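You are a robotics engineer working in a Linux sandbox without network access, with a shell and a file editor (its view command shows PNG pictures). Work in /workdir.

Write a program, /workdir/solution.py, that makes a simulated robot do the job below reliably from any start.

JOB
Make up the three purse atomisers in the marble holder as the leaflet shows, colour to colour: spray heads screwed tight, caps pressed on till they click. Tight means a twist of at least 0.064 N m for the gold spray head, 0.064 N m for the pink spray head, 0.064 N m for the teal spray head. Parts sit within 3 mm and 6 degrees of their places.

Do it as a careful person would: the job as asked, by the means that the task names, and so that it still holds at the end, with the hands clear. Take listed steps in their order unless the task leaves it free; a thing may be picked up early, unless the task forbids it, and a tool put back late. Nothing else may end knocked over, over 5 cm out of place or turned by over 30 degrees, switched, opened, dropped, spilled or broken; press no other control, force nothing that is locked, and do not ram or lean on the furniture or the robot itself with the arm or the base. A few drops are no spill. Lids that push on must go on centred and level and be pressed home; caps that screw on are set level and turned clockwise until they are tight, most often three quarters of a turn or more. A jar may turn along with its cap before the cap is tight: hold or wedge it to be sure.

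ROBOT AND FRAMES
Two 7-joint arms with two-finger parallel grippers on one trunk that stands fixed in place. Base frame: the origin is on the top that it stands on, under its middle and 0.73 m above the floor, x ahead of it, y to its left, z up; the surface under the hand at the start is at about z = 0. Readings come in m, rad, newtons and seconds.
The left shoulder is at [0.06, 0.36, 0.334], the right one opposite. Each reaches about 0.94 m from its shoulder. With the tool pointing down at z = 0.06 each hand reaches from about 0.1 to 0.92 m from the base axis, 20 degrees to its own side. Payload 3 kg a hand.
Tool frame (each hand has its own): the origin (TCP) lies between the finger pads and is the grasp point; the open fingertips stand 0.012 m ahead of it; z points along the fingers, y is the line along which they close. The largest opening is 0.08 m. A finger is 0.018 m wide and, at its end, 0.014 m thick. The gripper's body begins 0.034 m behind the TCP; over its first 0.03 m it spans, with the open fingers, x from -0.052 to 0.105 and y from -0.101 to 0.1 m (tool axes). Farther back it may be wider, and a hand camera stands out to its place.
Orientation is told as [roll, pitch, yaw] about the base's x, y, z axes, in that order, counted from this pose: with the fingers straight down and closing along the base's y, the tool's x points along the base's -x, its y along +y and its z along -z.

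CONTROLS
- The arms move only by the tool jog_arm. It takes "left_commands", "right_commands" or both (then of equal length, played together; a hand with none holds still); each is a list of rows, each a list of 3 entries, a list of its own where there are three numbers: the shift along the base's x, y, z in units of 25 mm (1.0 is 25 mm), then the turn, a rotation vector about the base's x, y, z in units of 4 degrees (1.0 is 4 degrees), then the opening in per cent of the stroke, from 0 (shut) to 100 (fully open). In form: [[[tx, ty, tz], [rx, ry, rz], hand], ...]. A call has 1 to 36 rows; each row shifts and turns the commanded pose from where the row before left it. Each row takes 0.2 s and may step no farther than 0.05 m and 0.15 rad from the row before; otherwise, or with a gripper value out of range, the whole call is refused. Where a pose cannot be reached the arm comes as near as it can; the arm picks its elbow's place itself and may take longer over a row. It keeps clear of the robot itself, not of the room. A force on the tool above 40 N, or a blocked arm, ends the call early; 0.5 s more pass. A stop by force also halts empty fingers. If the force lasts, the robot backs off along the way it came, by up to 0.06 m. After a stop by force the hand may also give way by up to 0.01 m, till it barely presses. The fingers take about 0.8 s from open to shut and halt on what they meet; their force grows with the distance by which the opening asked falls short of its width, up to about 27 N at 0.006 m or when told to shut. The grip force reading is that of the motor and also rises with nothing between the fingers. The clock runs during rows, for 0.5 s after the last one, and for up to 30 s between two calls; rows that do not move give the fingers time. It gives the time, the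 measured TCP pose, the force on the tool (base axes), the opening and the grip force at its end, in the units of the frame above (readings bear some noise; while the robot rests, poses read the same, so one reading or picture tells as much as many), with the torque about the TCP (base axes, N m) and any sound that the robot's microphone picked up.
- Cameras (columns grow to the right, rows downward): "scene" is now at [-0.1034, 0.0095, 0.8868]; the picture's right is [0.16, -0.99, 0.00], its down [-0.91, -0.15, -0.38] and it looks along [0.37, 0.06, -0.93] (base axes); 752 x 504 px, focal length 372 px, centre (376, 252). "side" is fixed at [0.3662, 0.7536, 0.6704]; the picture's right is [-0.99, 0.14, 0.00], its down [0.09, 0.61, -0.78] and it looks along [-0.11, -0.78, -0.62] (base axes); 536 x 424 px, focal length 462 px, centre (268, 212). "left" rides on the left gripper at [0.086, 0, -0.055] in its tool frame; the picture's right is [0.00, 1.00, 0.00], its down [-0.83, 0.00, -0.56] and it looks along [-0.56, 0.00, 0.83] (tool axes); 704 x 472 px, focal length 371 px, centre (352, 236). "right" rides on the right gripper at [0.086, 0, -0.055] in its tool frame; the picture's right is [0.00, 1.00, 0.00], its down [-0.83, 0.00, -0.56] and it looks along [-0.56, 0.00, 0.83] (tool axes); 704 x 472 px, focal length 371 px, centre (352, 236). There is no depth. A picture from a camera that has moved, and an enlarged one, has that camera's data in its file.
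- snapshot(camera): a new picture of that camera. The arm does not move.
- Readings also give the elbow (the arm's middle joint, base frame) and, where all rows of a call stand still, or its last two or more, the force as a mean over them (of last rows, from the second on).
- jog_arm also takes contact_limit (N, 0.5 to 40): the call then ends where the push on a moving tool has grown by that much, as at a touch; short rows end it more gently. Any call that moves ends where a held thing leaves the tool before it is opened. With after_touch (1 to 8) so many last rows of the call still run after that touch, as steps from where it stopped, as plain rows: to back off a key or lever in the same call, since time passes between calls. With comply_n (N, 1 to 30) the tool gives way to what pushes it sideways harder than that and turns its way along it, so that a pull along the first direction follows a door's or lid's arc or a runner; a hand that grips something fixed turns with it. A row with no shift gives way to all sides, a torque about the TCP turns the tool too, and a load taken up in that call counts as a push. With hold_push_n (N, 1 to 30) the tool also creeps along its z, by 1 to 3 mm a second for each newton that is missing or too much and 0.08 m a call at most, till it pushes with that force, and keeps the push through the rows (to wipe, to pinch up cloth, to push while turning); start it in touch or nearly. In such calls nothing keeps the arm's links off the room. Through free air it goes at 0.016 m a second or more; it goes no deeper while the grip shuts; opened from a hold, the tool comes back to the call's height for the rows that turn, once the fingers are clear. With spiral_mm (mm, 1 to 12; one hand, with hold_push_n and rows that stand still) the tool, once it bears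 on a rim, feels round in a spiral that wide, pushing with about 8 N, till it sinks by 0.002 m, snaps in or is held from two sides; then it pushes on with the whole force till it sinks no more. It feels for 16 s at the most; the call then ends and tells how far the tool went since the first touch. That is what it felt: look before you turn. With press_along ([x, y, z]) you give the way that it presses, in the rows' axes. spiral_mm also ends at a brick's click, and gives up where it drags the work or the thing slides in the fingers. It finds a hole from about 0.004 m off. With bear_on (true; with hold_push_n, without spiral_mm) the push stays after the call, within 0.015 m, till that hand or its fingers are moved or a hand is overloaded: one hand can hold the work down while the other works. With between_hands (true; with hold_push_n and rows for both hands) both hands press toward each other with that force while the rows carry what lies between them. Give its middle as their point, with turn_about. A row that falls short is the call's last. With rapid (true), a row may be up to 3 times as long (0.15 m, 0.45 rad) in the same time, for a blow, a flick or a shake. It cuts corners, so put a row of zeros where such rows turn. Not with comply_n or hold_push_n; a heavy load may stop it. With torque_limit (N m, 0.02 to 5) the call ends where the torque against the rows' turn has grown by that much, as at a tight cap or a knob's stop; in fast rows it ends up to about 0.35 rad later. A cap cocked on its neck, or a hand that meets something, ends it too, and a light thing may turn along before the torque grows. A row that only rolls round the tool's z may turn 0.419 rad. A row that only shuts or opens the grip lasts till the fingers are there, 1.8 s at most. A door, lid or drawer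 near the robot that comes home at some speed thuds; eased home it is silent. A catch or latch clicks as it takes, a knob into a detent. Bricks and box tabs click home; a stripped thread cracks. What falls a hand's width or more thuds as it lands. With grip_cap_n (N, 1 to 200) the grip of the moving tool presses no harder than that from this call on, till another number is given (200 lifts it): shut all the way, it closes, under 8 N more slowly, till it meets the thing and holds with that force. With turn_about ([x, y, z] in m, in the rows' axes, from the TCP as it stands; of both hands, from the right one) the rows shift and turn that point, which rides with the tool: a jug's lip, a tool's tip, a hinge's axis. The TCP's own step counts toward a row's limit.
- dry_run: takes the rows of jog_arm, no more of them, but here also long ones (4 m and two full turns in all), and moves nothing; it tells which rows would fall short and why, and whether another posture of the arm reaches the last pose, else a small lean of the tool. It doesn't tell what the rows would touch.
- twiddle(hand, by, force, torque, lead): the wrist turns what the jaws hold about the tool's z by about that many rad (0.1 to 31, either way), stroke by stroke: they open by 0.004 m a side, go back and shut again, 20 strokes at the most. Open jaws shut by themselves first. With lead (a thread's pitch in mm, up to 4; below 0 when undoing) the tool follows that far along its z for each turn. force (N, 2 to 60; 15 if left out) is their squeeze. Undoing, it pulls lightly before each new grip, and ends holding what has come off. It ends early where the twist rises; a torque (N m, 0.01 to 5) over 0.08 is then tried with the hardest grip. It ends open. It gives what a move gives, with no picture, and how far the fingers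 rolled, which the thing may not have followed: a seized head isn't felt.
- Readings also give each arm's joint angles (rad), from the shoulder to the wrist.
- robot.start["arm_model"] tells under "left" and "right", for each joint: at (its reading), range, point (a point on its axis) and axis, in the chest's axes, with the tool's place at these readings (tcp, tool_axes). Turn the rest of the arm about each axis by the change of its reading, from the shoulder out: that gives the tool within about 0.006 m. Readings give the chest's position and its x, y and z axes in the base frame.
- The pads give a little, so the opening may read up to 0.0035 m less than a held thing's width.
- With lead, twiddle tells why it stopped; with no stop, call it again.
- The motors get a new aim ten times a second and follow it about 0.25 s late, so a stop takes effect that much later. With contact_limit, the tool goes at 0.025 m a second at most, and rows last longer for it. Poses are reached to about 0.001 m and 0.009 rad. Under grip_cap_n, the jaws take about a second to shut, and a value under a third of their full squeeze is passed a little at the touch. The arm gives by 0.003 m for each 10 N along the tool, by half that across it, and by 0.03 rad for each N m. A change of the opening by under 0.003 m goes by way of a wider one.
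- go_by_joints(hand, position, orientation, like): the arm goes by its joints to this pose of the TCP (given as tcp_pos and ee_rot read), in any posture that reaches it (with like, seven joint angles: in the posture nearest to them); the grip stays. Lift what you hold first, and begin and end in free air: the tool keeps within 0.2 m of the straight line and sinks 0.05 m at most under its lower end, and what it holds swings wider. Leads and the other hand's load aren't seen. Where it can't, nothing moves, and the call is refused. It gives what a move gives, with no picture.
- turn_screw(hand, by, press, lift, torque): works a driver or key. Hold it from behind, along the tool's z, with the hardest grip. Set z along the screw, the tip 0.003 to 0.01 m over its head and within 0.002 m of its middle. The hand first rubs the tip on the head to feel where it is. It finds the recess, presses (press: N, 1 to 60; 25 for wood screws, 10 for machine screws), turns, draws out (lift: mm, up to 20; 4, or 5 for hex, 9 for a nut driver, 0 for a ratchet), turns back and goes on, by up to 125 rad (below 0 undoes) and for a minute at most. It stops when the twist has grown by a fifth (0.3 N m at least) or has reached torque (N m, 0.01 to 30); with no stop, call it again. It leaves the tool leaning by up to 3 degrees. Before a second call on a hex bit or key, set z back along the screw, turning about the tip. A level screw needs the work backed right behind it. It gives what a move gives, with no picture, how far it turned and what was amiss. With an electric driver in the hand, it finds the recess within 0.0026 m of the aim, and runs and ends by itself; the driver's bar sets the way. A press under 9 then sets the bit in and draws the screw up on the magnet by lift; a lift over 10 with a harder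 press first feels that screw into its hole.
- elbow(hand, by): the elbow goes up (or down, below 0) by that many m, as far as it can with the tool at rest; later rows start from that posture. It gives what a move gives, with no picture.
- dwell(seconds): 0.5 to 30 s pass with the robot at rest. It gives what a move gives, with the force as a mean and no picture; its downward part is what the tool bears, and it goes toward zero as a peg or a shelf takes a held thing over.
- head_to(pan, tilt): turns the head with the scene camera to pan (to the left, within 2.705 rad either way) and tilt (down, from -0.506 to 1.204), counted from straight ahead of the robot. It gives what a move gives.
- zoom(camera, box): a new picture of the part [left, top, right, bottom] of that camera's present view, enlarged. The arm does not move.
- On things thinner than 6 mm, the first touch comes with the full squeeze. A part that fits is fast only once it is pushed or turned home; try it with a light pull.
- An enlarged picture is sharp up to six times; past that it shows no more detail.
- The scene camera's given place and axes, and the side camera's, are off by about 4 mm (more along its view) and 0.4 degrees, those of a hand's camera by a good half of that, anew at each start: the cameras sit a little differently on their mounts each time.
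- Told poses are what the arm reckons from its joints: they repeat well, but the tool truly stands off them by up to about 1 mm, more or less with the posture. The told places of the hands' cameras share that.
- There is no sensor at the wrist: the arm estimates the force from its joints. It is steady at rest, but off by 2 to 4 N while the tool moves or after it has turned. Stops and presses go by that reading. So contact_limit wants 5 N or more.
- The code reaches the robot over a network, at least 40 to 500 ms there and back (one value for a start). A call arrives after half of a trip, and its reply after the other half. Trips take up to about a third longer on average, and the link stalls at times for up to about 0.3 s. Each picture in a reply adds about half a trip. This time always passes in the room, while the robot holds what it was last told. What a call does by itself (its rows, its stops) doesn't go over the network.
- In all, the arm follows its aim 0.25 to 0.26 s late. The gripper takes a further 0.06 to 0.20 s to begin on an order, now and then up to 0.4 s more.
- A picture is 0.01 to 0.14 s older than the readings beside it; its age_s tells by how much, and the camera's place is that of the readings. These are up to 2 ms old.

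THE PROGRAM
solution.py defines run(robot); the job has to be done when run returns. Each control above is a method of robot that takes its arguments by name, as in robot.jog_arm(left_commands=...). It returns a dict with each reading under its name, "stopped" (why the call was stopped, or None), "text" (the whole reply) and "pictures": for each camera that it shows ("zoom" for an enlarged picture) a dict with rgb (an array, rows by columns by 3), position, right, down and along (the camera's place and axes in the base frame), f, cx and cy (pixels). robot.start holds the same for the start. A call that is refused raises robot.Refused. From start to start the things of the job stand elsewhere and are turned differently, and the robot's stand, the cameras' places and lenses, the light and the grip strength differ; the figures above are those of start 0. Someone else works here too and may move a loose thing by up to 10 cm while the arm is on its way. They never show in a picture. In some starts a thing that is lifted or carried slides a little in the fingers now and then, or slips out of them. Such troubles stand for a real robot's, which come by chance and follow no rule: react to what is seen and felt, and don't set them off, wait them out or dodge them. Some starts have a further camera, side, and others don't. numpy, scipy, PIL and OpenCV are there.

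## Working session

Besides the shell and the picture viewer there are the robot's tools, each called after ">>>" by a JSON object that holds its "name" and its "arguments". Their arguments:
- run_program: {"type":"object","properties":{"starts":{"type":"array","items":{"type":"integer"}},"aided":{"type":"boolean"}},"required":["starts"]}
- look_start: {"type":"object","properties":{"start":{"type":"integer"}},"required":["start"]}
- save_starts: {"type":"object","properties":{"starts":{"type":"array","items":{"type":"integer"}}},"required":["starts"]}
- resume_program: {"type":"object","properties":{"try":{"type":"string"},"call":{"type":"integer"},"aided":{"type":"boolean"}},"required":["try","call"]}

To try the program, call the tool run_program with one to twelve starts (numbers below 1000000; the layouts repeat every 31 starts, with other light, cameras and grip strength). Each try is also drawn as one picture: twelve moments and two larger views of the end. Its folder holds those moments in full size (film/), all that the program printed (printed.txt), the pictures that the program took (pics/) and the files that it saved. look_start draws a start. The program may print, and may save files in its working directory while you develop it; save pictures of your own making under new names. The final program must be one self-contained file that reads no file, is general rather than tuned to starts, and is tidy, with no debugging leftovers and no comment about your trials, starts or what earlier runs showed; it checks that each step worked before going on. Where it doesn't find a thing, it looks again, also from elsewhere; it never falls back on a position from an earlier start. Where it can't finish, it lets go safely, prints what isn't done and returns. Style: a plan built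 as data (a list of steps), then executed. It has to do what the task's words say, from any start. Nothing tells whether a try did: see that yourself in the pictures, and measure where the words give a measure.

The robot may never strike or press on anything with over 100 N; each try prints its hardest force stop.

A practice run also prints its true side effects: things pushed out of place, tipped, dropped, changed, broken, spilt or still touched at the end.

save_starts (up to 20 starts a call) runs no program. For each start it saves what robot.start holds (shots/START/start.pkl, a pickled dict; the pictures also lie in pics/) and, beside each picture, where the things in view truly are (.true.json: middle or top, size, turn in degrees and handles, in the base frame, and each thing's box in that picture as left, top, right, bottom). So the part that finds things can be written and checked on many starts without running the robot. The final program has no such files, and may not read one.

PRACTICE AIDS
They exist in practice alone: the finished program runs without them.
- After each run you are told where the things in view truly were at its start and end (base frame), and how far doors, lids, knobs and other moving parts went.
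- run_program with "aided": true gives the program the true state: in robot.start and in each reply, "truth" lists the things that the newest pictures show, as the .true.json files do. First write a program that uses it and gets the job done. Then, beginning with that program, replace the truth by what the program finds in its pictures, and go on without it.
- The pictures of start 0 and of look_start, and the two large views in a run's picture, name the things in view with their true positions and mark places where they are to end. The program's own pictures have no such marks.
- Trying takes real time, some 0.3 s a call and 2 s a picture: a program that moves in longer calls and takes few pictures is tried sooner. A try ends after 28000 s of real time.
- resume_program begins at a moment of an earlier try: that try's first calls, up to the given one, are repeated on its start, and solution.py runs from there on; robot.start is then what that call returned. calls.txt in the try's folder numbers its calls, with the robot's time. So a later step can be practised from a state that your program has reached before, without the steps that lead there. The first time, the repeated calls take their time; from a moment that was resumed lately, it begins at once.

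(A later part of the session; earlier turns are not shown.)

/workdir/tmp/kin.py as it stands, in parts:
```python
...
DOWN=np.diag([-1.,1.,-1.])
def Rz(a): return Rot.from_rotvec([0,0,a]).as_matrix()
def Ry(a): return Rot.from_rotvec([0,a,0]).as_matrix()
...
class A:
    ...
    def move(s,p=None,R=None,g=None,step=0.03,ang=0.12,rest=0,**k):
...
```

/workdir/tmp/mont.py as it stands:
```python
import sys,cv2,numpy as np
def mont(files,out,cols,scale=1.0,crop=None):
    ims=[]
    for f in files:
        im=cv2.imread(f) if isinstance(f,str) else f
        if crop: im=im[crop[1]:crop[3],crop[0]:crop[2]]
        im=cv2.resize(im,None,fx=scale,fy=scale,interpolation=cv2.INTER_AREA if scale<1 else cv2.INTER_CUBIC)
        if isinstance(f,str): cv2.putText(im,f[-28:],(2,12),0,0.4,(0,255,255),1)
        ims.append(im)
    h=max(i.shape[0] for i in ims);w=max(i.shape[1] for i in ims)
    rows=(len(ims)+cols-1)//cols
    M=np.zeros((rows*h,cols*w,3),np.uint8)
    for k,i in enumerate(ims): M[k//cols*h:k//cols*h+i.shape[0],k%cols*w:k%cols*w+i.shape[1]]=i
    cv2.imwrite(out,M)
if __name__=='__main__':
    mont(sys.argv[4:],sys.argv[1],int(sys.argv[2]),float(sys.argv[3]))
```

View /workdir/tmp/a.png

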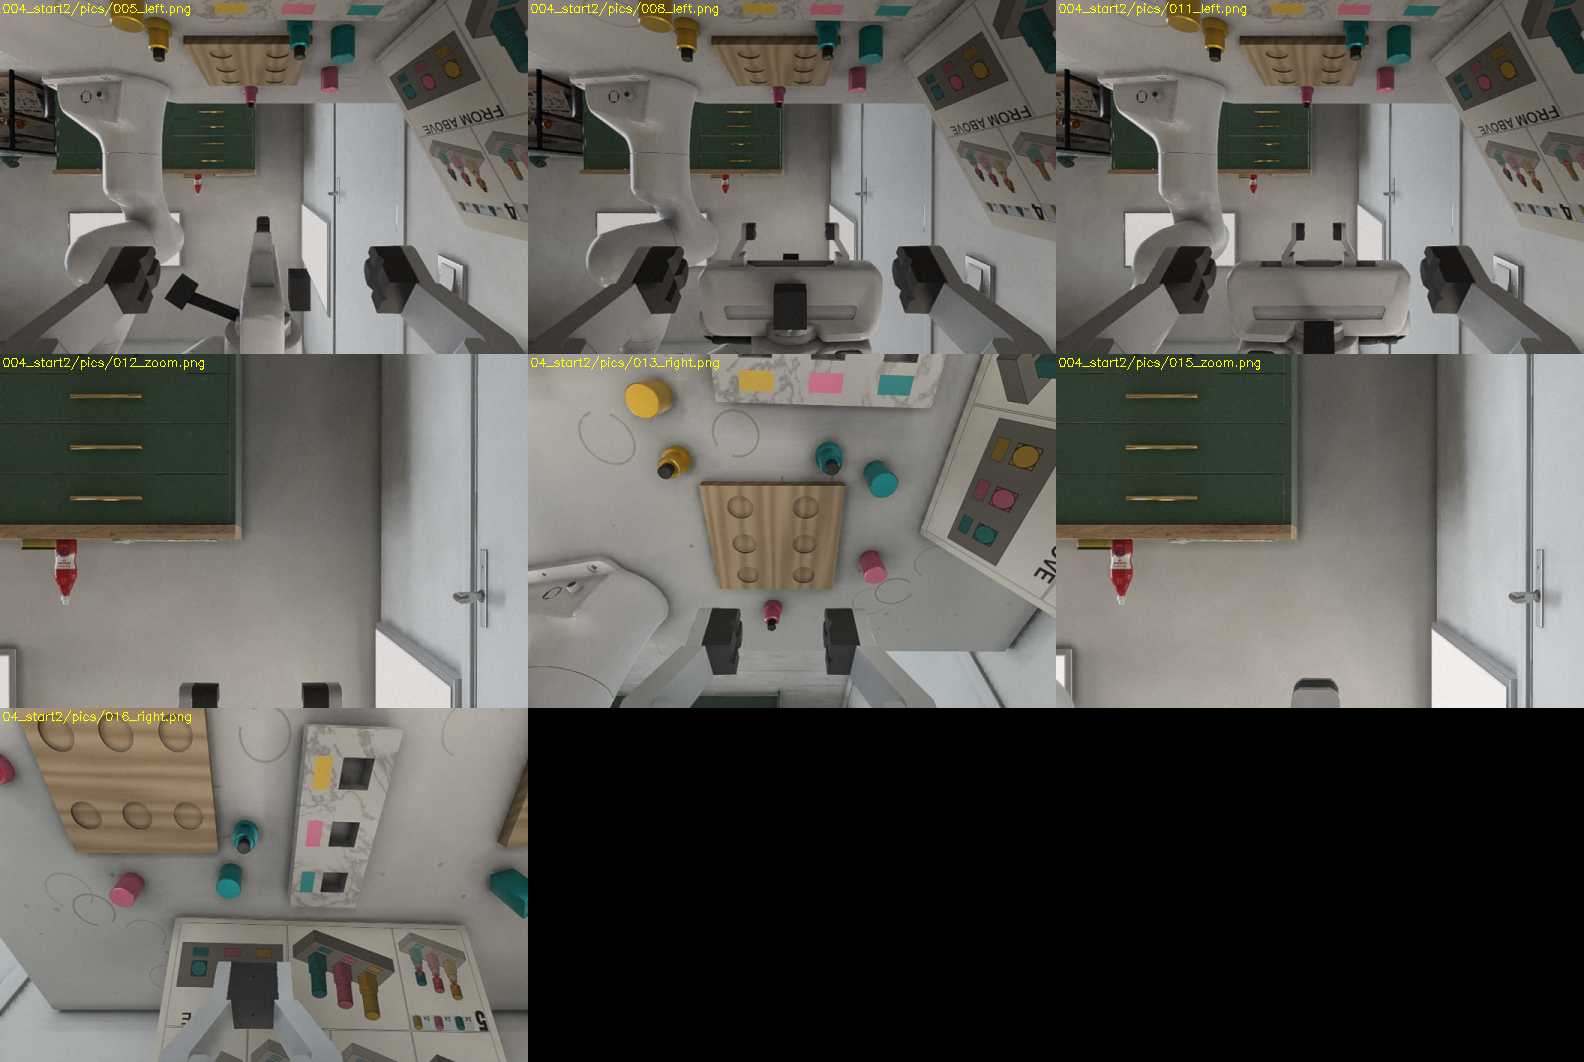

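```bash
cd /workdir; cat >> tmp/kin.py <<'E'
import pickle
CP=np.array([0.086,0,-0.055]);CR=np.array([[0,1,0],[-0.8275,0,-0.5614],[-0.5614,0,0.8275]])
LOG=[]
def zoom_at(a,pt,rad,tag=''):
    c=a.p+a.R@CP; v=CR@a.R.T@(np.array(pt)-c)
    u=352+370.9*v[0]/v[2];w=236+370.9*v[1]/v[2];h=max(40,370.9*rad/v[2]);h=min(h,236);b=h*704/472
    u=np.clip(u,b,704-b);w=np.clip(w,h,472-h)
    r=a.robot.zoom(camera=a.side,box=[int(u-b),int(w-h),int(u+b),int(w+h)])
    p=r['pictures']['zoom'];p.update(tag=tag,side=a.side,tp=a.p,tR=a.R,q=a.q,open=a.open,truth=r.get('truth'))
    LOG.append(p);pickle.dump(LOG,open('log.pkl','wb'))
E
cat tmp/kin.py > solution.py; cat >> solution.py <<'E'
import time
def run(robot):
    L=A(robot,'left');R=A(robot,'right')
    t=time.time()
    R.move([0.33,-0.1,0.22],g=50)
    L.move([0.33,0.2,0.3])
    L.move([0.33,0.12,0.28],Rz(-np.pi/2)@Ry(-np.radians(56))@DOWN,rest=2)
    zoom_at(L,R.p+[0,0,0.04],0.1,'hand');zoom_at(L,R.p+[0,0,0.012],0.03,'hand')
    print(R.p,R.R)
    R.move(R=Rz(np.pi/2)@DOWN,rest=2)
    zoom_at(L,R.p+[0,0,0.04],0.1,'hand');zoom_at(L,R.p+[0,0,0.012],0.03,'hand')
    print(R.p,R.R)
    L.move([0.35,0.3,0.3],DOWN)
    R.move([0.33,-0.4,0.3],DOWN,g=100)
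    case=np.array([0.439,0.217,0.035]);ref=np.array([0.258,0.199,0.05])
    for yaw,back,z in ((0,0,0.13),(60,0,0.13),(-80,0,0.13),(-40,0.08,0.125),(20,-0.03,0.14)):
        L.move(np.r_[case[:2],z]-Rz(np.radians(yaw))@[back,0,0],Rz(np.radians(yaw))@DOWN,rest=2);zoom_at(L,case,0.05,'case')
    for yaw,back,z in ((0,0,0.15),(90,0.08,0.125),(150,0.08,0.125),(170,0,0.15)):
        L.move(np.r_[ref[:2],z]-Rz(np.radians(yaw))@[back,0,0],Rz(np.radians(yaw))@DOWN,rest=2);zoom_at(L,ref,0.055,'refill')
        if yaw==90: zoom_at(L,ref+[0,0,0.03],0.015,'refill')
    L.move([0.35,0.4,0.3],Rz(1.5)@DOWN)
    head=np.array([0.374,-0.117,0.022]);cap=np.array([0.431,-0.138,0.019]);hol=np.array([0.363,-0.018,0.03])
    for yaw,back,z in ((0,0,0.11),(60,0.08,0.08),(100,0,0.11),(-70,0,0.11)):
        R.move(np.r_[head[:2],z]-Rz(np.radians(yaw))@[back,0,0],Rz(np.radians(yaw))@DOWN,rest=2);zoom_at(R,head,0.033,'head');zoom_at(R,cap,0.033,'cap')
    for yaw,back,z in ((-90,-0.02,0.13),(0,-0.02,0.15),(90,-0.02,0.13)):
        R.move(np.r_[hol[:2],z]-Rz(np.radians(yaw))@[back,0,0],Rz(np.radians(yaw))@DOWN,rest=2);zoom_at(R,hol,0.085,'holder');zoom_at(R,hol,0.035,'holder')
    print(time.time()-t)
    R.move([0.33,-0.4,0.3],DOWN,g=100)
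    R.move([0.35,-0.2,0.3],Rz(2.6)@Ry(-0.6)@DOWN,g=100);zoom_at(R,[0,0,0.2],1,'pole')
    R.move([0.38,0.1,0.25],Rz(2.6)@Ry(-0.6)@DOWN,g=100);zoom_at(R,[0.06,0.36,0.2],1,'pole')
    print(L.q)
E
```

```text
(no output)
```

>>> {"name": "run_program", "arguments": {"starts": [2], "aided": true}}

```text
start 2: the program ran to its end; ended at 90 s after 56 calls; force stops 0; side effects: none; picture: runs/005_start2/film.png
truly, at the start (base frame, m): marble holder middle [0.363, -0.018, 0.015], turned -1.0 degrees; gold atomiser case middle [0.179, 0.305, 0.035], turned 81.0 degrees; perfume refill middle [0.243, 0.31, 0.046], turned -82.0 degrees; pink atomiser case middle [0.183, 0.194, 0.035], turned -128.0 degrees; perfume refill middle [0.25, 0.254, 0.046], turned -82.0 degrees; teal atomiser case middle [0.439, 0.217, 0.035], turned 113.0 degrees; perfume refill middle [0.258, 0.199, 0.046], turned -82.0 degrees; gold spray head middle [0.204, -0.122, 0.022], turned -4.0 degrees; gold atomiser cap middle [0.198, -0.056, 0.019], turned 173.0 degrees; pink spray head middle [0.303, -0.371, 0.022], turned 110.0 degrees; pink atomiser cap middle [0.445, -0.268, 0.019], turned 85.0 degrees; teal spray head middle [0.374, -0.117, 0.022], turned 115.0 degrees; teal atomiser cap middle [0.431, -0.138, 0.019], turned -150.0 degrees; purse spray leaflet middle [0.606, -0.015, 0.133], turned -92.0 degrees; cap board middle [0.31, -0.235, 0.006], turned -90.0 degrees; refill board middle [0.29, 0.26, 0.008], turned -82.0 degrees
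truly, at the end (base frame, m): marble holder middle [0.363, -0.018, 0.015], turned -1.0 degrees; gold atomiser case middle [0.179, 0.305, 0.035], turned 81.0 degrees; perfume refill middle [0.243, 0.31, 0.046], turned -82.0 degrees; pink atomiser case middle [0.183, 0.194, 0.035], turned -128.0 degrees; perfume refill middle [0.25, 0.254, 0.046], turned -82.0 degrees; teal atomiser case middle [0.439, 0.217, 0.035], turned 113.0 degrees; perfume refill middle [0.258, 0.199, 0.046], turned -82.0 degrees; gold spray head middle [0.204, -0.122, 0.022], turned -4.0 degrees; gold atomiser cap middle [0.198, -0.056, 0.019], turned 173.0 degrees; pink spray head middle [0.303, -0.371, 0.022], turned 110.0 degrees; pink atomiser cap middle [0.445, -0.268, 0.019], turned 85.0 degrees; teal spray head middle [0.374, -0.117, 0.022], turned 115.0 degrees; teal atomiser cap middle [0.431, -0.138, 0.019], turned -150.0 degrees; refill board middle [0.29, 0.26, 0.008], turned -82.0 degrees; purse spray leaflet middle [0.606, -0.015, 0.133], turned -92.0 degrees; cap board middle [0.31, -0.235, 0.006], turned -90.0 degrees
[ 0.3288 -0.1     0.22  ] [[-0.999996    0.00200399  0.00199599]
 [ 0.00199999  0.99999599 -0.00200399]
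 [-0.002      -0.00199999 -0.999996  ]]
[ 0.3296 -0.1     0.2203] [[-1.79632583e-03 -9.99996387e-01 -1.99999544e-03]
 [-9.99998387e-01  1.79632224e-03  3.59264926e-06]
 [ 0.00000000e+00  1.99999867e-03 -9.99998000e-01]]
97.67708897590637
[-0.522 -1.424  1.511  2.861  1.475  1.447  1.904]
```

```bash
cd /workdir; ls runs/005_start2; python3 -c "
import sys,glob,pickle,cv2,numpy as np; sys.path.insert(0,'tmp')
from mont import mont
from kin import *
L=pickle.load(open('runs/005_start2/log.pkl','rb'))
def pr(p,X):
    d=np.array(X)-p['position'];z=d@p['along'];return (int(p['cx']+p['f']*(d@p['right'])/z),int(p['cy']+p['f']*(d@p['down'])/z))
ims=[]
for i in range(4):
    p=L[i];im=p['rgb'][...,::-1].copy()
    c=np.array([0.3288,-0.1,0.22]) if i<2 else np.array([0.3296,-0.1,0.2203])
    st=0.02 if i%2==0 else 0.01
    for k in range(-8,9):
        cv2.line(im,pr(p,c+[k*st,0,-0.05]),pr(p,c+[k*st,0,0.2]),(0,255,255) if k else (0,0,255),1)
        cv2.line(im,pr(p,c+[-0.2,0,k*st]),pr(p,c+[0.2,0,k*st]),(0,255,255) if k else (0,0,255),1)
    ims.append(im[::-1,::-1])
ims+=[p['rgb'][::-1,::-1,::-1] for p in L[-2:]]
mont(ims,'tmp/a.png',2,0.9)
mont([p['rgb'][::-1,::-1,::-1] for p in L[4:-2]],'tmp/b.png',5,0.45)
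print([p['tag'] for p in L])
"
```

```text
calls.txt
film
film.png
log.pkl
pics
printed.txt
solution.py
['hand', 'hand', 'hand', 'hand', 'case', 'case', 'case', 'case', 'case', 'refill', 'refill', 'refill', 'refill', 'refill', 'head', 'cap', 'head', 'cap', 'head', 'cap', 'head', 'cap', 'holder', 'holder', 'holder', 'holder', 'holder', 'holder', 'pole', 'pole']
```

View /workdir/tmp/a.png

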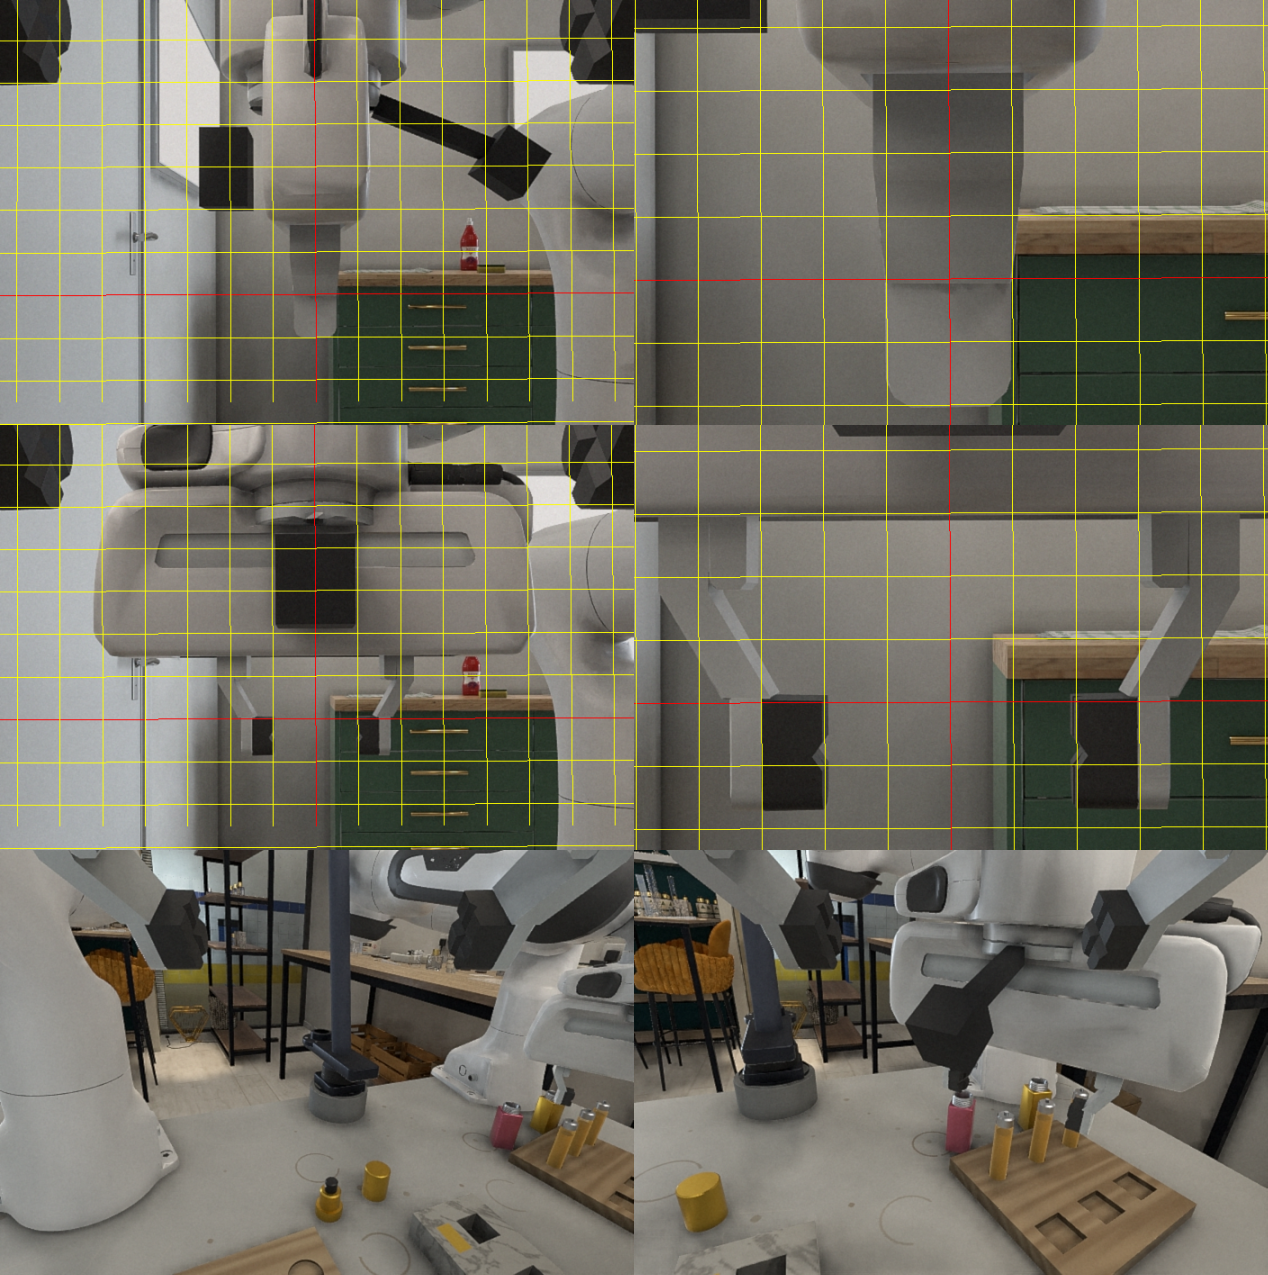

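View /workdir/tmp/b.png

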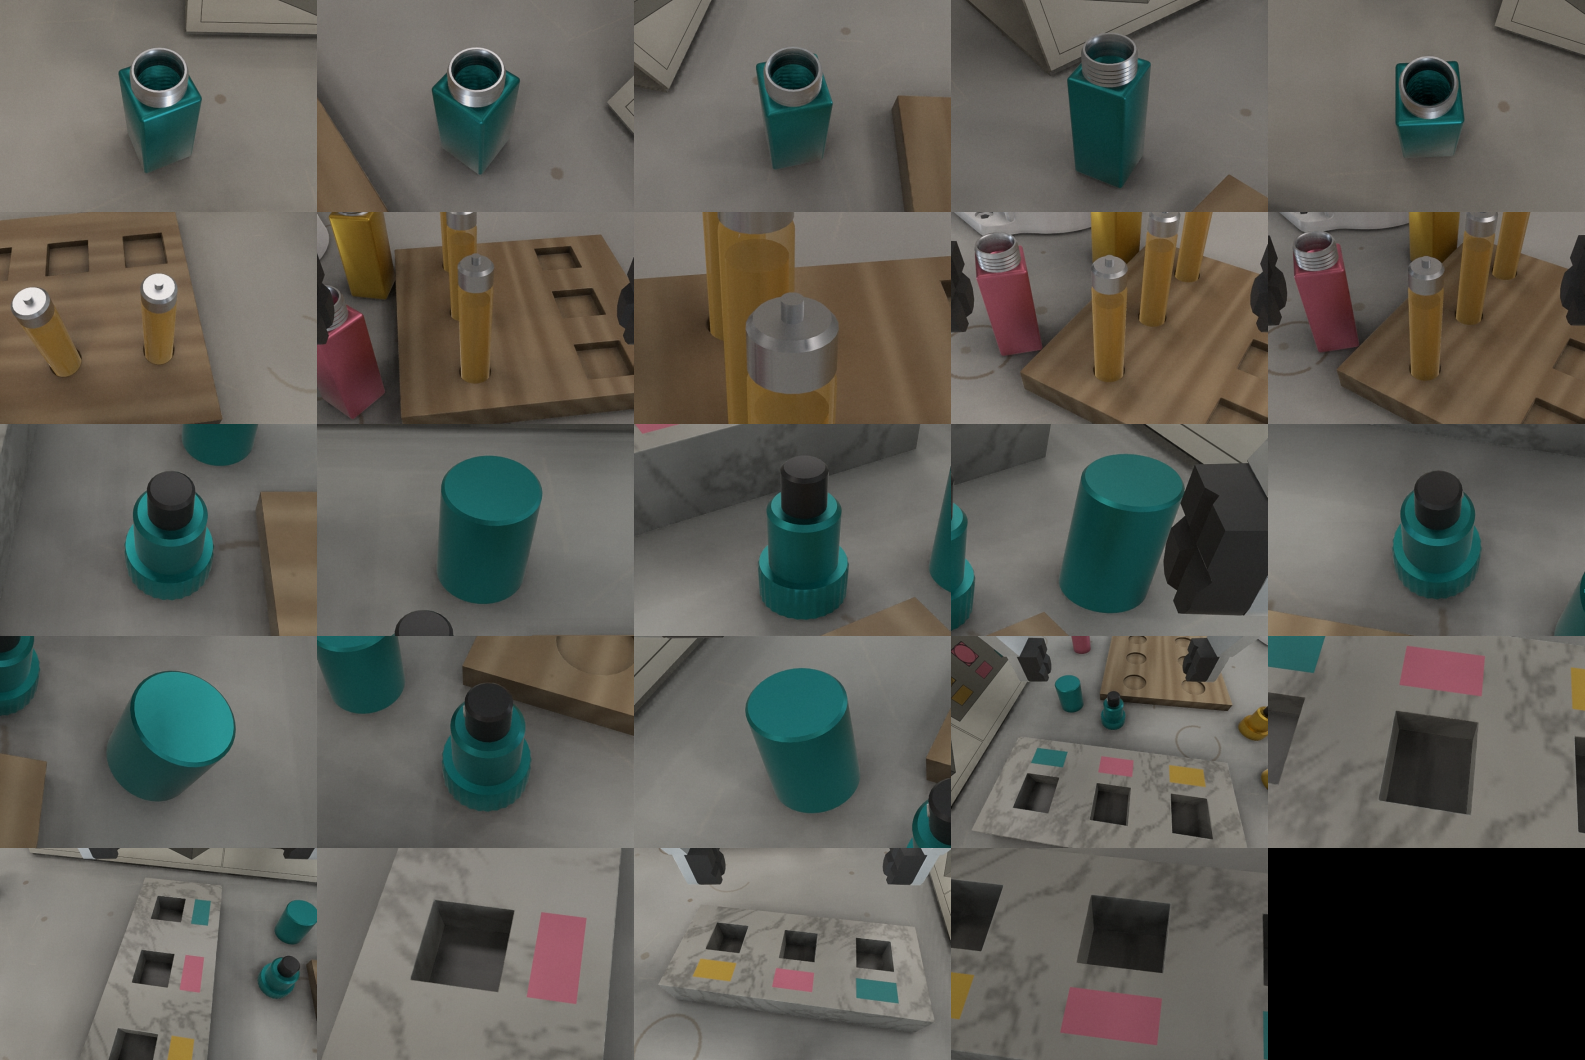

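```bash
cd /workdir; cat > tmp/rect.py <<'E'
import sys,glob,pickle,cv2,numpy as np; sys.path.insert(0,'tmp')
from mont import mont
from kin import *
L=pickle.load(open('runs/005_start2/log.pkl','rb'))
def rect(p,o,ex,ey,rx,ry,res,grid):
    xs=np.arange(rx[0],rx[1],res);ys=np.arange(ry[1],ry[0],-res)
    X=o+xs[None,:,None]*ex+ys[:,None,None]*ey
    d=X-p['position'];z=d@p['along']
    im=cv2.remap(p['rgb'][...,::-1],(p['cx']-.5+p['f']*(d@p['right'])/z).astype('f'),(p['cy']-.5+p['f']*(d@p['down'])/z).astype('f'),cv2.INTER_LINEAR)
    im=np.clip(im*1.4,0,255).astype(np.uint8)
    for k in range(-30,31):
        u=int(round((k*grid-rx[0])/res));v=int(round((ry[1]-k*grid)/res))
        if 0<=u<im.shape[1]: im[::3,u]=(0,255,255) if k else (0,0,255)
        if 0<=v<im.shape[0]: im[v,::3]=(0,255,255) if k else (0,0,255)
    return im
if __name__=='__main__':
    R=Rz(np.radians(-1))
    a=rect(L[26],np.array([0.363,-0.018,0.03]),R[:,0],R[:,1],(-0.11,0.11),(-0.05,0.05),0.0002,0.01)
    ims=[]
    for i,c,h in ((7,[0.439,0.217,0],0.09),(10,[0.258,0.199,0.004],0.09),(16,[0.374,-0.117,0],0.09),(17,[0.431,-0.138,0],0.09)):
        d=np.array(c)-L[i]['position'];ex=np.cross(d,[0,0,1]);ex/=np.linalg.norm(ex)
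        ims.append(rect(L[i],np.array(c),ex,np.array([0,0,1.]),(-0.0275,0.0275),(-0.012,h),0.0002,0.01)[:,:275])
    cv2.imwrite('tmp/a.png',np.vstack([a[:,:1100],np.hstack(ims)]))
E
python3 tmp/rect.py
```

```text
(no output)
```

View /workdir/tmp/a.png

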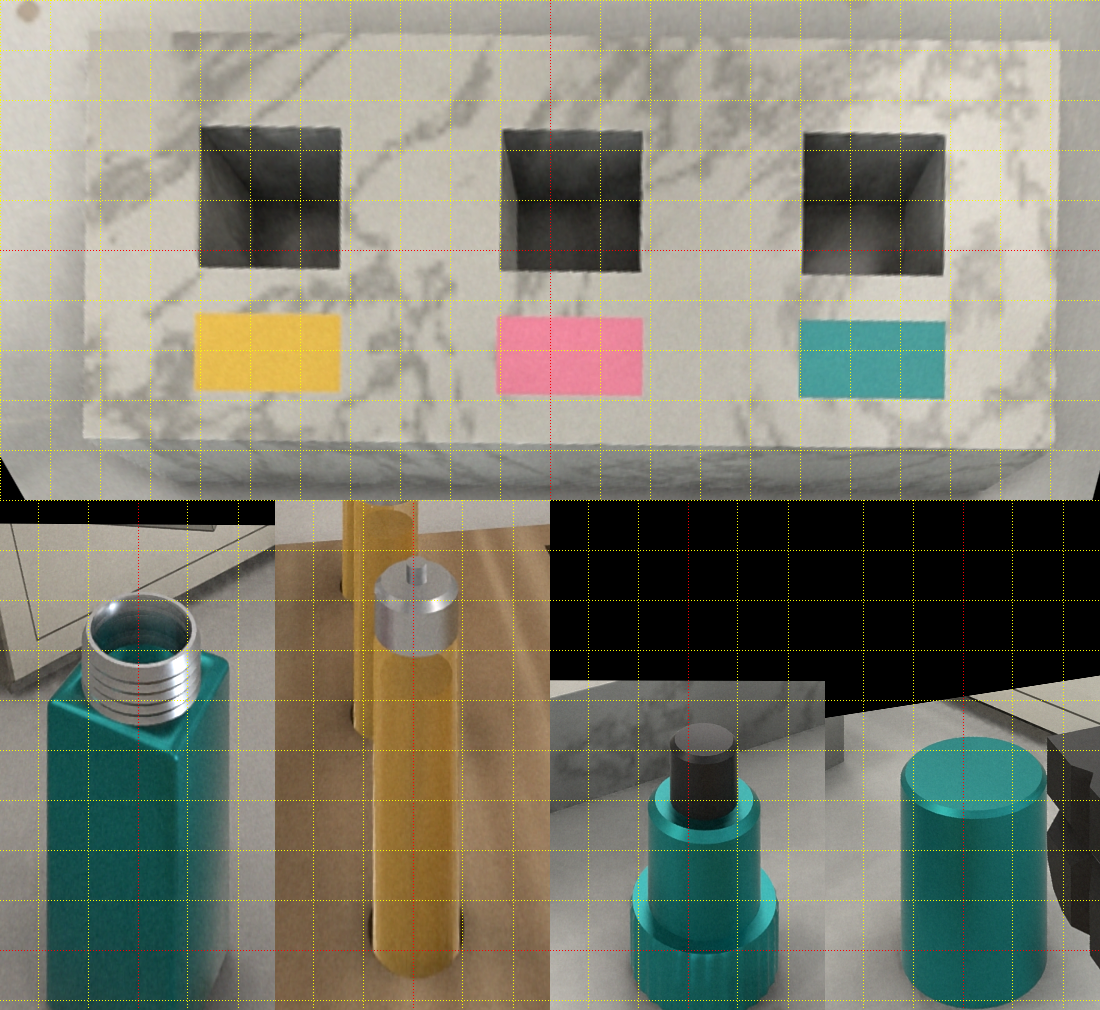

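```bash
mkdir -p /workdir/src; cd /workdir; cat > src/a_head.py <<'E'
"""Makes up three purse atomisers in the marble holder: cases, refills, spray heads, caps.

Shapes of the things are fitted to outlines in the pictures.  The holder serves as the target
on which the cameras are calibrated.  Every move is checked against the model of the table.
"""
import itertools
from dataclasses import dataclass
from functools import cached_property

import cv2
import numpy as np
from scipy.spatial import ConvexHull
from scipy.spatial.transform import Rotation

MM = 0.001
DEG = np.pi / 180
UP = np.array([0.0, 0.0, 1.0])
COLOURS = ("gold", "pink", "teal")


class Trouble(Exception):
    """A step did not go as planned."""


# ---------------------------------------------------------------- poses (4 x 4 matrices)

def shift(*xyz):
    pose = np.eye(4)
    pose[:3, 3] = np.hstack(xyz)
    return pose


def turn(*rotvec):
    pose = np.eye(4)
    pose[:3, :3] = cv2.Rodrigues(np.hstack(rotvec).astype(float))[0]
    return pose


def inverse(pose):
    return np.linalg.inv(pose)


def carry(pose, points):
    """Points carried along by a pose, or by a stack of poses."""
    points = np.asarray(points, float)
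    if points.ndim == 1:
        return pose[..., :3, :3] @ points + pose[..., :3, 3]
    return points @ np.swapaxes(pose[..., :3, :3], -1, -2) + pose[..., None, :3, 3]


def nudge(six):
    """The pose made of a shift and a rotation vector."""
    return shift(six[:3]) @ turn(six[3:])


def turn_between(start, end):
    """Rotation vector, in base axes, from one pose's orientation to the other's."""
    change = end[..., :3, :3] @ np.swapaxes(start[..., :3, :3], -1, -2)
    return Rotation.from_matrix(change).as_rotvec()


def length(vectors):
    return np.linalg.norm(vectors, axis=-1)


def tilt(pose):
    return np.arccos(np.clip(pose[2, 2], -1, 1))


def heading(vector):
    return np.arctan2(vector[1], vector[0])


FINGERS_DOWN = turn(0, np.pi, 0)


E
cat > src/b_shapes.py <<'E'
# ---------------------------------------------------------------- shapes of the things

class Patch:
    """A flat convex mark on a face that looks along the thing's z axis (or against it)."""
    solid = False

    def __init__(self, paint, corners, facing=1):
        self.paint, self.corners, self.facing = paint, np.asarray(corners, float), facing


class Solid:
    """A convex body with a paint."""
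    solid = True

    def __init__(self, paint, corners):
        self.paint, self.corners = paint, corners
        self.planes = np.unique(ConvexHull(corners).equations.round(7), axis=0)

    def entry(self, eye, points):
        """Where the rays from eye enter the body (1 is at their point; inf if they miss)."""
        rate = (points - eye) @ self.planes[:, :3].T
        rate[np.abs(rate) < 1e-12] = 1e-12
        share = -(self.planes[:, :3] @ eye + self.planes[:, 3]) / rate
        enters = np.where(rate < 0, share, 0).max(axis=1)
        leaves = np.where(rate > 0, share, np.inf).min(axis=1)
        return np.where(enters < leaves, enters, np.inf)


class Block(Solid):
    """A box from its extents in mm, with bevelled edges, set in a frame."""

    def __init__(self, paint, x, y, z, bevel=0.0, frame=np.eye(4)):
        extents = np.array([x, y, z]) * MM
        self.half = np.abs(extents[:, 1] - extents[:, 0]) / 2
        middle = frame @ shift(extents.mean(axis=1))
        self.inward = inverse(middle)
        signs = np.array(list(itertools.product((-1, 1), repeat=3)))
        corners = np.vstack([signs * (self.half - bevel * MM * (1 - axis)) for axis in np.eye(3)])
        super().__init__(paint, carry(middle, np.unique(corners, axis=0)))

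    def distance(self, points):
        over = np.abs(carry(self.inward, points)) - self.half
        return length(np.maximum(over, 0)) + np.minimum(over.max(axis=-1), 0)


class Drum(Solid):
    """A cylinder about the z axis from its measures in mm, with bevelled rims."""

    def __init__(self, paint, radius, low, high, low_bevel=0.0, high_bevel=0.0):
        self.radius, self.low, self.high = radius * MM, low * MM, high * MM
        rings = [circle(radius - low_bevel, low), circle(radius, low + low_bevel),
                 circle(radius, high - high_bevel), circle(radius - high_bevel, high)]
        super().__init__(paint, np.unique(np.vstack(rings), axis=0))

    def distance(self, points):
        out = length(points[..., :2]) - self.radius
        past = np.maximum(self.low - points[..., 2], points[..., 2] - self.high)
        return np.hypot(np.maximum(out, 0), np.maximum(past, 0)) + np.minimum(np.maximum(out, past), 0)


def circle(radius, z, count=36):
    angles = np.arange(count) * 2 * np.pi / count
    return np.c_[radius * np.cos(angles), radius * np.sin(angles), np.full(count, z)] * MM


def oblong(x, y, width, depth, z):
    return np.array([[x + a * width / 2, y + b * depth / 2, z] for a in (-1, 1) for b in (-1, 1)]) * MM


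E
cat > src/c_views.py <<'E'
# ---------------------------------------------------------------- pictures and outline fitting

HUES = {"gold": 43 * DEG, "amber": 37 * DEG, "wood": 33 * DEG, "pink": -14 * DEG, "teal": 180 * DEG}


class View:
    """A picture with its camera (x right, y down, z along) and the things that ride with it."""

    def __init__(self, picture, mount=np.eye(4), white=np.ones(3), riders=()):
        self.rgb, self.white, self.riders = picture["rgb"], white, list(riders)
        self.f = picture["f"]
        self.centre = np.array([picture["cx"], picture["cy"]]) - 0.5
        self.size = np.array(self.rgb.shape[1::-1])
        self.told = shift(picture["position"])
        axes = np.array([picture["right"], picture["down"], picture["along"]]).T
        self.told[:3, :3] = Rotation.from_matrix(axes).as_matrix()
        self.pose = self.told @ mount

    def flatten(self, seen):
        """Pixels of points given in the camera's frame."""
        return self.centre + self.f * seen[..., :2] / np.maximum(seen[..., 2:], 1e-3)

    def pixels(self, points):
        return self.flatten(carry(inverse(self.pose), points))

    def point_at(self, pixel, height):
        """The point at that height which shows at the pixel."""
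        ray = self.pose[:3, :3] @ np.r_[(np.asarray(pixel) - self.centre) / self.f, 1]
        return self.pose[:3, 3] + ray * (height - self.pose[2, 3]) / ray[2]

    @cached_property
    def tones(self):
        """Per pixel: two coordinates of tint (zero for grey) and the log of the brightness."""
        smooth = cv2.GaussianBlur(self.rgb.astype(np.float32), (0, 0), 0.7)
        red, green, blue = cv2.split(smooth / self.white.astype(np.float32))
        bright = np.maximum(np.maximum(red, green), blue) + 8
        return cv2.merge([(red - (green + blue) / 2) / bright, 0.866 * (green - blue) / bright,
                          np.log(bright)])


def sample(image, pixels):
    """The image between its pixels; pixels is an array of rows x columns x 2."""
    return cv2.remap(image, pixels.astype(np.float32), None, cv2.INTER_LINEAR,
                     borderMode=cv2.BORDER_REPLICATE)


def white_of(rgb):
    """The colour cast of a picture that mostly shows grey things."""
    pixels = cv2.blur(rgb.astype(np.float32), (5, 5))[::5, ::5].reshape(-1, 3)
    pixels = pixels[(pixels.min(axis=1) > 30) & (pixels.max(axis=1) < 250)]
    casts = pixels / pixels.mean(axis=1, keepdims=True)
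    white = np.median(casts, axis=0)
    for _ in range(3):
        off = length(casts - white)
        white = casts[off <= np.median(off)].mean(axis=0)
    return white


def outline(view, shape, seen, others):
    """The visible outline of a shape whose pose in the camera's frame is `seen`.

    Gives points in the shape's frame, outward normals in the picture, and each point's paint.
    """
    eye = inverse(seen)[:3, 3]
    found = [(np.zeros((0, 3)), np.zeros((0, 2)), np.zeros(0, str))]
    for piece in shape:
        corners = carry(seen, piece.corners)
        turned_away = not piece.solid and (eye[2] - piece.corners[0, 2]) * piece.facing < 0.2 * length(eye)
        if turned_away or corners[:, 2].min() < 0.02:
            continue
        flat = view.flatten(corners)
        order = cv2.convexHull(flat.astype(np.float32), returnPoints=False)[:, 0]
        order = np.r_[order, order[0]]
        sides = np.diff(flat[order], axis=0)
        run = np.r_[0, np.cumsum(length(sides))]
        count = int(np.clip(run[-1] / 3, 12, 140))
        at = (np.arange(count) + 0.5) * run[-1] / count
        points = np.column_stack([np.interp(at, run, piece.corners[order, k]) for k in range(3)])
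        along = sides[np.searchsorted(run, at) - 1]
        normals = np.c_[along[:, 1], -along[:, 0]] / length(along)[:, None]
        keep = np.ones(count, bool)
        for other in shape:
            if other is not piece and other.solid:
                entry = other.entry(eye, points)
                keep &= np.isinf(entry) if other.paint == piece.paint else entry > 1 - 0.6 * MM / length(eye)
        found.append((points[keep], normals[keep], np.full(keep.sum(), piece.paint)))
    points, normals, paints = (np.concatenate(column) for column in zip(*found))
    flat = view.flatten(carry(seen, points))
    keep = np.all((flat > 4) & (flat < view.size - 5), axis=1)
    placed = carry(view.pose @ seen, points)
    for other in [*others, *view.riders]:
        keep[keep] = ~other.hides(view.pose[:3, 3], placed[keep])
    return points[keep], normals[keep], paints[keep]


def find_edges(view, flat, normals, paints, reach):
    """For each outline point the offset (px) of the best edge along its normal, and its strength."""
    offsets = np.arange(-np.ceil(reach) - 2, np.ceil(reach) + 3)
    lines = flat[:, None] + offsets[:, None] * normals[:, None]
    across = (normals[:, ::-1] * (1, -1))[:, None]
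    tones = sum(sample(view.tones, lines + side * across) for side in (-1.3, 0, 1.3)) / 3
    tint, light = length(tones[..., :2]), tones[..., 2]
    tint_rise, light_rise = tint[:, 2:] - tint[:, :-2], light[:, 2:] - light[:, :-2]
    strength = np.maximum(tint_rise, 0) + 0.25 * np.abs(light_rise)
    for paint in np.unique(paints):
        rows = paints == paint
        if paint in HUES:
            own = tones[rows, :, :2] @ (np.cos(HUES[paint]), np.sin(HUES[paint]))
            strength[rows] = own[:, :-2] - own[:, 2:]
        elif paint == "hollow":
            strength[rows] = 0.4 * light_rise[rows]
        elif paint == "black":
            strength[rows] = (tint_rise + 0.4 * light_rise)[rows]
    favoured = strength * (1 - 0.4 * (offsets[1:-1] / offsets[-1]) ** 2)
    best = favoured[:, 1:-1].argmax(axis=1) + 1
    before, peak, after = (strength[np.arange(len(best)), best + k] for k in (-1, 0, 1))
    between = 0.5 * (after - before) / np.maximum(2 * peak - before - after, 1e-6)
    return offsets[best + 1] + np.clip(between, -1, 1), np.where((peak >= before) & (peak >= after), peak, 0)


def fit_outline(shape, views, place, spread, reach, others=()):
    """Finds the unknowns for which the shape's outline lies on edges of all the views.

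    place(x) gives the shape's pose in each camera's frame; x is expected within `spread` of
    zero, and edges within `reach` (m).  Gives x and, per view, the share of the outline matched.
    """
    spread = np.asarray(spread, float)
    x = np.zeros(len(spread))
    shares = [0.0] * len(views)
    for narrowing in (1, 1, 0.6, 0.35, 0.2, 0.1, 0, 0):
        marks = []
        for k, (view, seen) in enumerate(zip(views, place(x * spread))):
            points, normals, paints = outline(view, shape, seen, others)
            if len(points) >= 12:
                scale = view.f / carry(seen, points)[:, 2].mean()
                window = max(3, narrowing * reach * scale, 0.5 * MM * scale)
                flat = view.flatten(carry(seen, points))
                offsets, strength = find_edges(view, flat, normals, paints, window)
                trust = np.clip((strength - 0.025) / 0.08, 0, 1)
                marks.append((k, points, normals, flat + offsets[:, None] * normals, trust, window))
        if not marks:
            break

        def misses(guess):
            poses = place(guess * spread)
            return [np.sum((views[k].flatten(carry(poses[k], points)) - edges) * normals, axis=1) / window
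                    for k, points, normals, edges, _, window in marks]

        trust = np.concatenate([mark[4] for mark in marks])
        miss = np.concatenate(misses(x))
        slopes = np.column_stack([(np.concatenate(misses(x + 1e-3 * axis)) - miss) / 1e-3
                                  for axis in np.eye(len(x))])
        step = np.zeros(len(x))
        for width in (1.0, 0.5, 0.3, 0.25, 0.25):
            weights = 4 * trust / (1 + ((miss + slopes @ step) / width) ** 2) ** 2
            step = -np.linalg.solve(slopes.T * weights @ slopes + np.eye(len(x)), slopes.T * weights @ miss + x)
        x = x + step
        for mark, miss in zip(marks, misses(x)):
            shares[mark[0]] = float(np.mean((np.abs(miss) < 0.5) & (mark[4] > 0.1)))
    return x * spread, shares


def fit_pose(shape, pose, views, frame, spread, reach, others=()):
    """Refines a pose that may be off by `spread` (3 shifts, 3 turns) in the given frame."""
    cameras = [inverse(view.pose) @ frame for view in views]
    within = inverse(frame) @ pose
    x, shares = fit_outline(shape, views, lambda x: [camera @ nudge(x) @ within for camera in cameras],
                            spread, reach, others)
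    return frame @ nudge(x) @ within, shares


E
cat > tmp/dims.py <<'E'
import sys,pickle; sys.path.insert(0,'tmp')
from mont import mont
for f in ('a_head','b_shapes','c_views'): exec(open(f'src/{f}.py').read())
np.set_printoptions(precision=3,suppress=True,linewidth=150)
L=pickle.load(open('runs/005_start2/log.pkl','rb'))
class Th:
    def __init__(s,shape,pose): s.shape=shape;s.pose=pose
    def hides(s,eye,pts):
        i=inverse(s.pose);return np.any([p.entry(carry(i,eye),carry(i,pts))<1 for p in s.shape if p.solid],axis=0)
def fingers(p):
    T=shift(p['tp']);T[:3,:3]=p['tR'];o=p['open']*500
    return Th([Block('x',(-13,13),(s*(o-4),s*(o+25)),(-35,16)) for s in (-1,1)],T)
def draw(v,shape,pose):
    im=np.clip(v.rgb[...,::-1]*1.3,0,255).astype(np.uint8).copy()
    seen=inverse(v.pose)@pose;P,n,pa=outline(v,shape,seen,())
    fl=v.flatten(carry(seen,P));o,s=find_edges(v,fl,n,pa,4)
    for a,b,c,d in zip(fl,n,o,s):
        cv2.line(im,tuple(np.round(a*16).astype(int)),tuple(np.round((a+b*c*5)*16).astype(int)),(0,255,0) if d>0.04 else (0,0,255),1,cv2.LINE_AA,4)
    return im
def holder(d): return [Patch('hollow',oblong(k*d[0],8,d[1],d[1],30)) for k in (-1,0,1)]+[Patch(c,oblong(k*d[0],d[2],d[3],d[4],d[5])) for k,c in zip((-1,0,1),COLOURS)]
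W={'right':white_of(L[22]['rgb']),'left':white_of(L[4]['rgb'])};print(W)
def cost(shape,pose,views):
    c=0;n=0
    for v in views:
        seen=inverse(v.pose)@pose;P,nn,pa=outline(v,shape,seen,())
        o,s=find_edges(v,v.flatten(carry(seen,P)),nn,pa,5);o=o[s>0.05];c+=np.sum(o**2/(o**2+1.5));n+=len(o)
    return c/n
def calib(shape,pose,pics,mount,sp):
    V=[View(p,mount,W[p['side']],[fingers(p)]) for p in pics]
    x,sh=fit_outline(shape,V,lambda x:[inverse(v.pose@nudge(x[6:]))@pose@nudge(x[:6]) for v in V],sp,6*MM if np.allclose(mount,np.eye(4)) or sp[6]<1e-5 else 1*MM)
    mount=mount@nudge(x[6:])
    for v in V: v.pose=v.told@mount
    return pose@nudge(x[:6]),mount,V,sh
def six(T): return np.r_[T[:3,3]*1000,Rotation.from_matrix(T[:3,:3]).as_rotvec()/DEG]
def tune(fn,d,pose,pics,mount,sp,n=4):
    d=np.array(d,float)
    for it in range(n):
        pose,mount,V,sh=calib(fn(d),pose,pics,mount,sp)
        for k in range(len(d)):
            st=[-0.5,-0.2,-0.07,0,0.07,0.2,0.5]
            d[k]+=st[np.argmin([cost(fn(d+np.eye(len(d))[k]*s),pose,V) for s in st])]
    print(fn.__name__,d,'pose',six(pose),'mount',six(mount),np.array(sh),cost(fn(d),pose,V))
    return d,pose,mount,V
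free=[5*MM,5*MM,.1*MM,.1*DEG,.1*DEG,2*DEG]
cam=[3*MM]*3+[0.3*DEG]*3
d,pose,mR,V=tune(holder,[62,29,-24,30,16,30],shift(0.363,-0.018,0)@turn(0,0,-DEG),L[22:28],np.eye(4),free+cam)
ims=[draw(V[1],holder(d),pose),draw(V[4],holder(d),pose)]
def head(d): return [Drum('teal',d[0],0,d[1],d[2],d[3]),Drum('teal',d[4],d[1],d[5],0,d[6]),Drum('black',d[7],d[5],d[8],0,d[9])]
fr=[5*MM,5*MM,.5*MM,.1*DEG,.1*DEG,2*DEG]
d,pose,_,V=tune(head,[15,12,0.5,1,11.5,32,1,6.75,44,1],shift(0.374,-0.117,0),L[14:22:2],mR,fr+[1e-6]*6);ims.append(draw(V[1],head(d),pose))
def cap(d): return [Drum('teal',d[0],0,d[1],d[2],d[3])]
d,pose,_,V=tune(cap,[15,37,0.5,1],shift(0.431,-0.138,0),L[15:22:2],mR,fr+[1e-6]*6);ims.append(draw(V[0],cap(d),pose))
def case(d): return [Block('teal',(-d[0],d[0]),(-d[0],d[0]),(0,d[1]),d[2]),Drum('silver',d[3],d[1],70,0,d[4]),Patch('hollow',circle(d[5],70))]
d,pose,mL,V=tune(case,[14,60,1,12,0.5,10.3],shift(0.439,0.217,0)@turn(0,0,113*DEG),L[4:9],np.eye(4),free+cam);ims.append(draw(V[0],case(d),pose))
def refill(d): return [Drum('amber',d[0],12,d[1]),Drum('silver',d[2],d[1],d[3],0,d[4])]
d,pose,_,V=tune(refill,[8.5,70,8.5,80,1],shift(0.258,0.199,0.004),L[9:13],mL,free+[1e-6]*6);ims.append(draw(V[0],refill(d),pose))
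mont(ims,'tmp/a.png',2,1.0)
E
time python3 tmp/dims.py
```

```text
{'right': array([1.033, 1.01 , 0.957], dtype=float32), 'left': array([1.053, 1.007, 0.94 ], dtype=float32)}
holder [ 62.    29.   -24.    30.    16.    30.21] pose [363.551 -17.393  -0.017  -0.105  -0.052  -1.451] mount [ 3.038 -0.817 -5.368 -0.069  0.232 -0.18 ] [0.984 0.987 0.973 0.921 0.978 0.917] 0.09695244253904584
head [15.   11.77  0.36  0.93 11.3  32.14  1.13  6.89 44.5   1.2 ] pose [ 373.655 -116.435   -0.045    0.045    0.041    0.47 ] mount [ 3.039 -0.817 -5.368 -0.069  0.232 -0.18 ] [0.815 0.601 0.907 0.793] 0.3333017012028198
cap [15.   37.    0.36  1.  ] pose [ 431.038 -137.312    0.092    0.076    0.052    0.375] mount [ 3.038 -0.817 -5.368 -0.069  0.232 -0.18 ] [0.736 0.736 0.879 0.729] 0.27220791085934093
case [13.79 59.79  1.13 11.93  2.2  10.1 ] pose [439.161 216.442  -0.006   0.151   0.13  112.393] mount [ 1.488  3.8   -4.209  0.085 -0.283  0.033] [0.822 0.748 0.781 0.85  0.888] 0.2055714861655073
refill [ 8.3  70.57  8.23 80.14  1.14] pose [258.317 198.385   4.054   0.031  -0.138   1.284] mount [ 1.488  3.8   -4.209  0.085 -0.283  0.033] [0.777 0.622 0.846 0.545] 0.29773184343519243
real	0m11.661s
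user	0m10.957s
sys	0m0.276s
```

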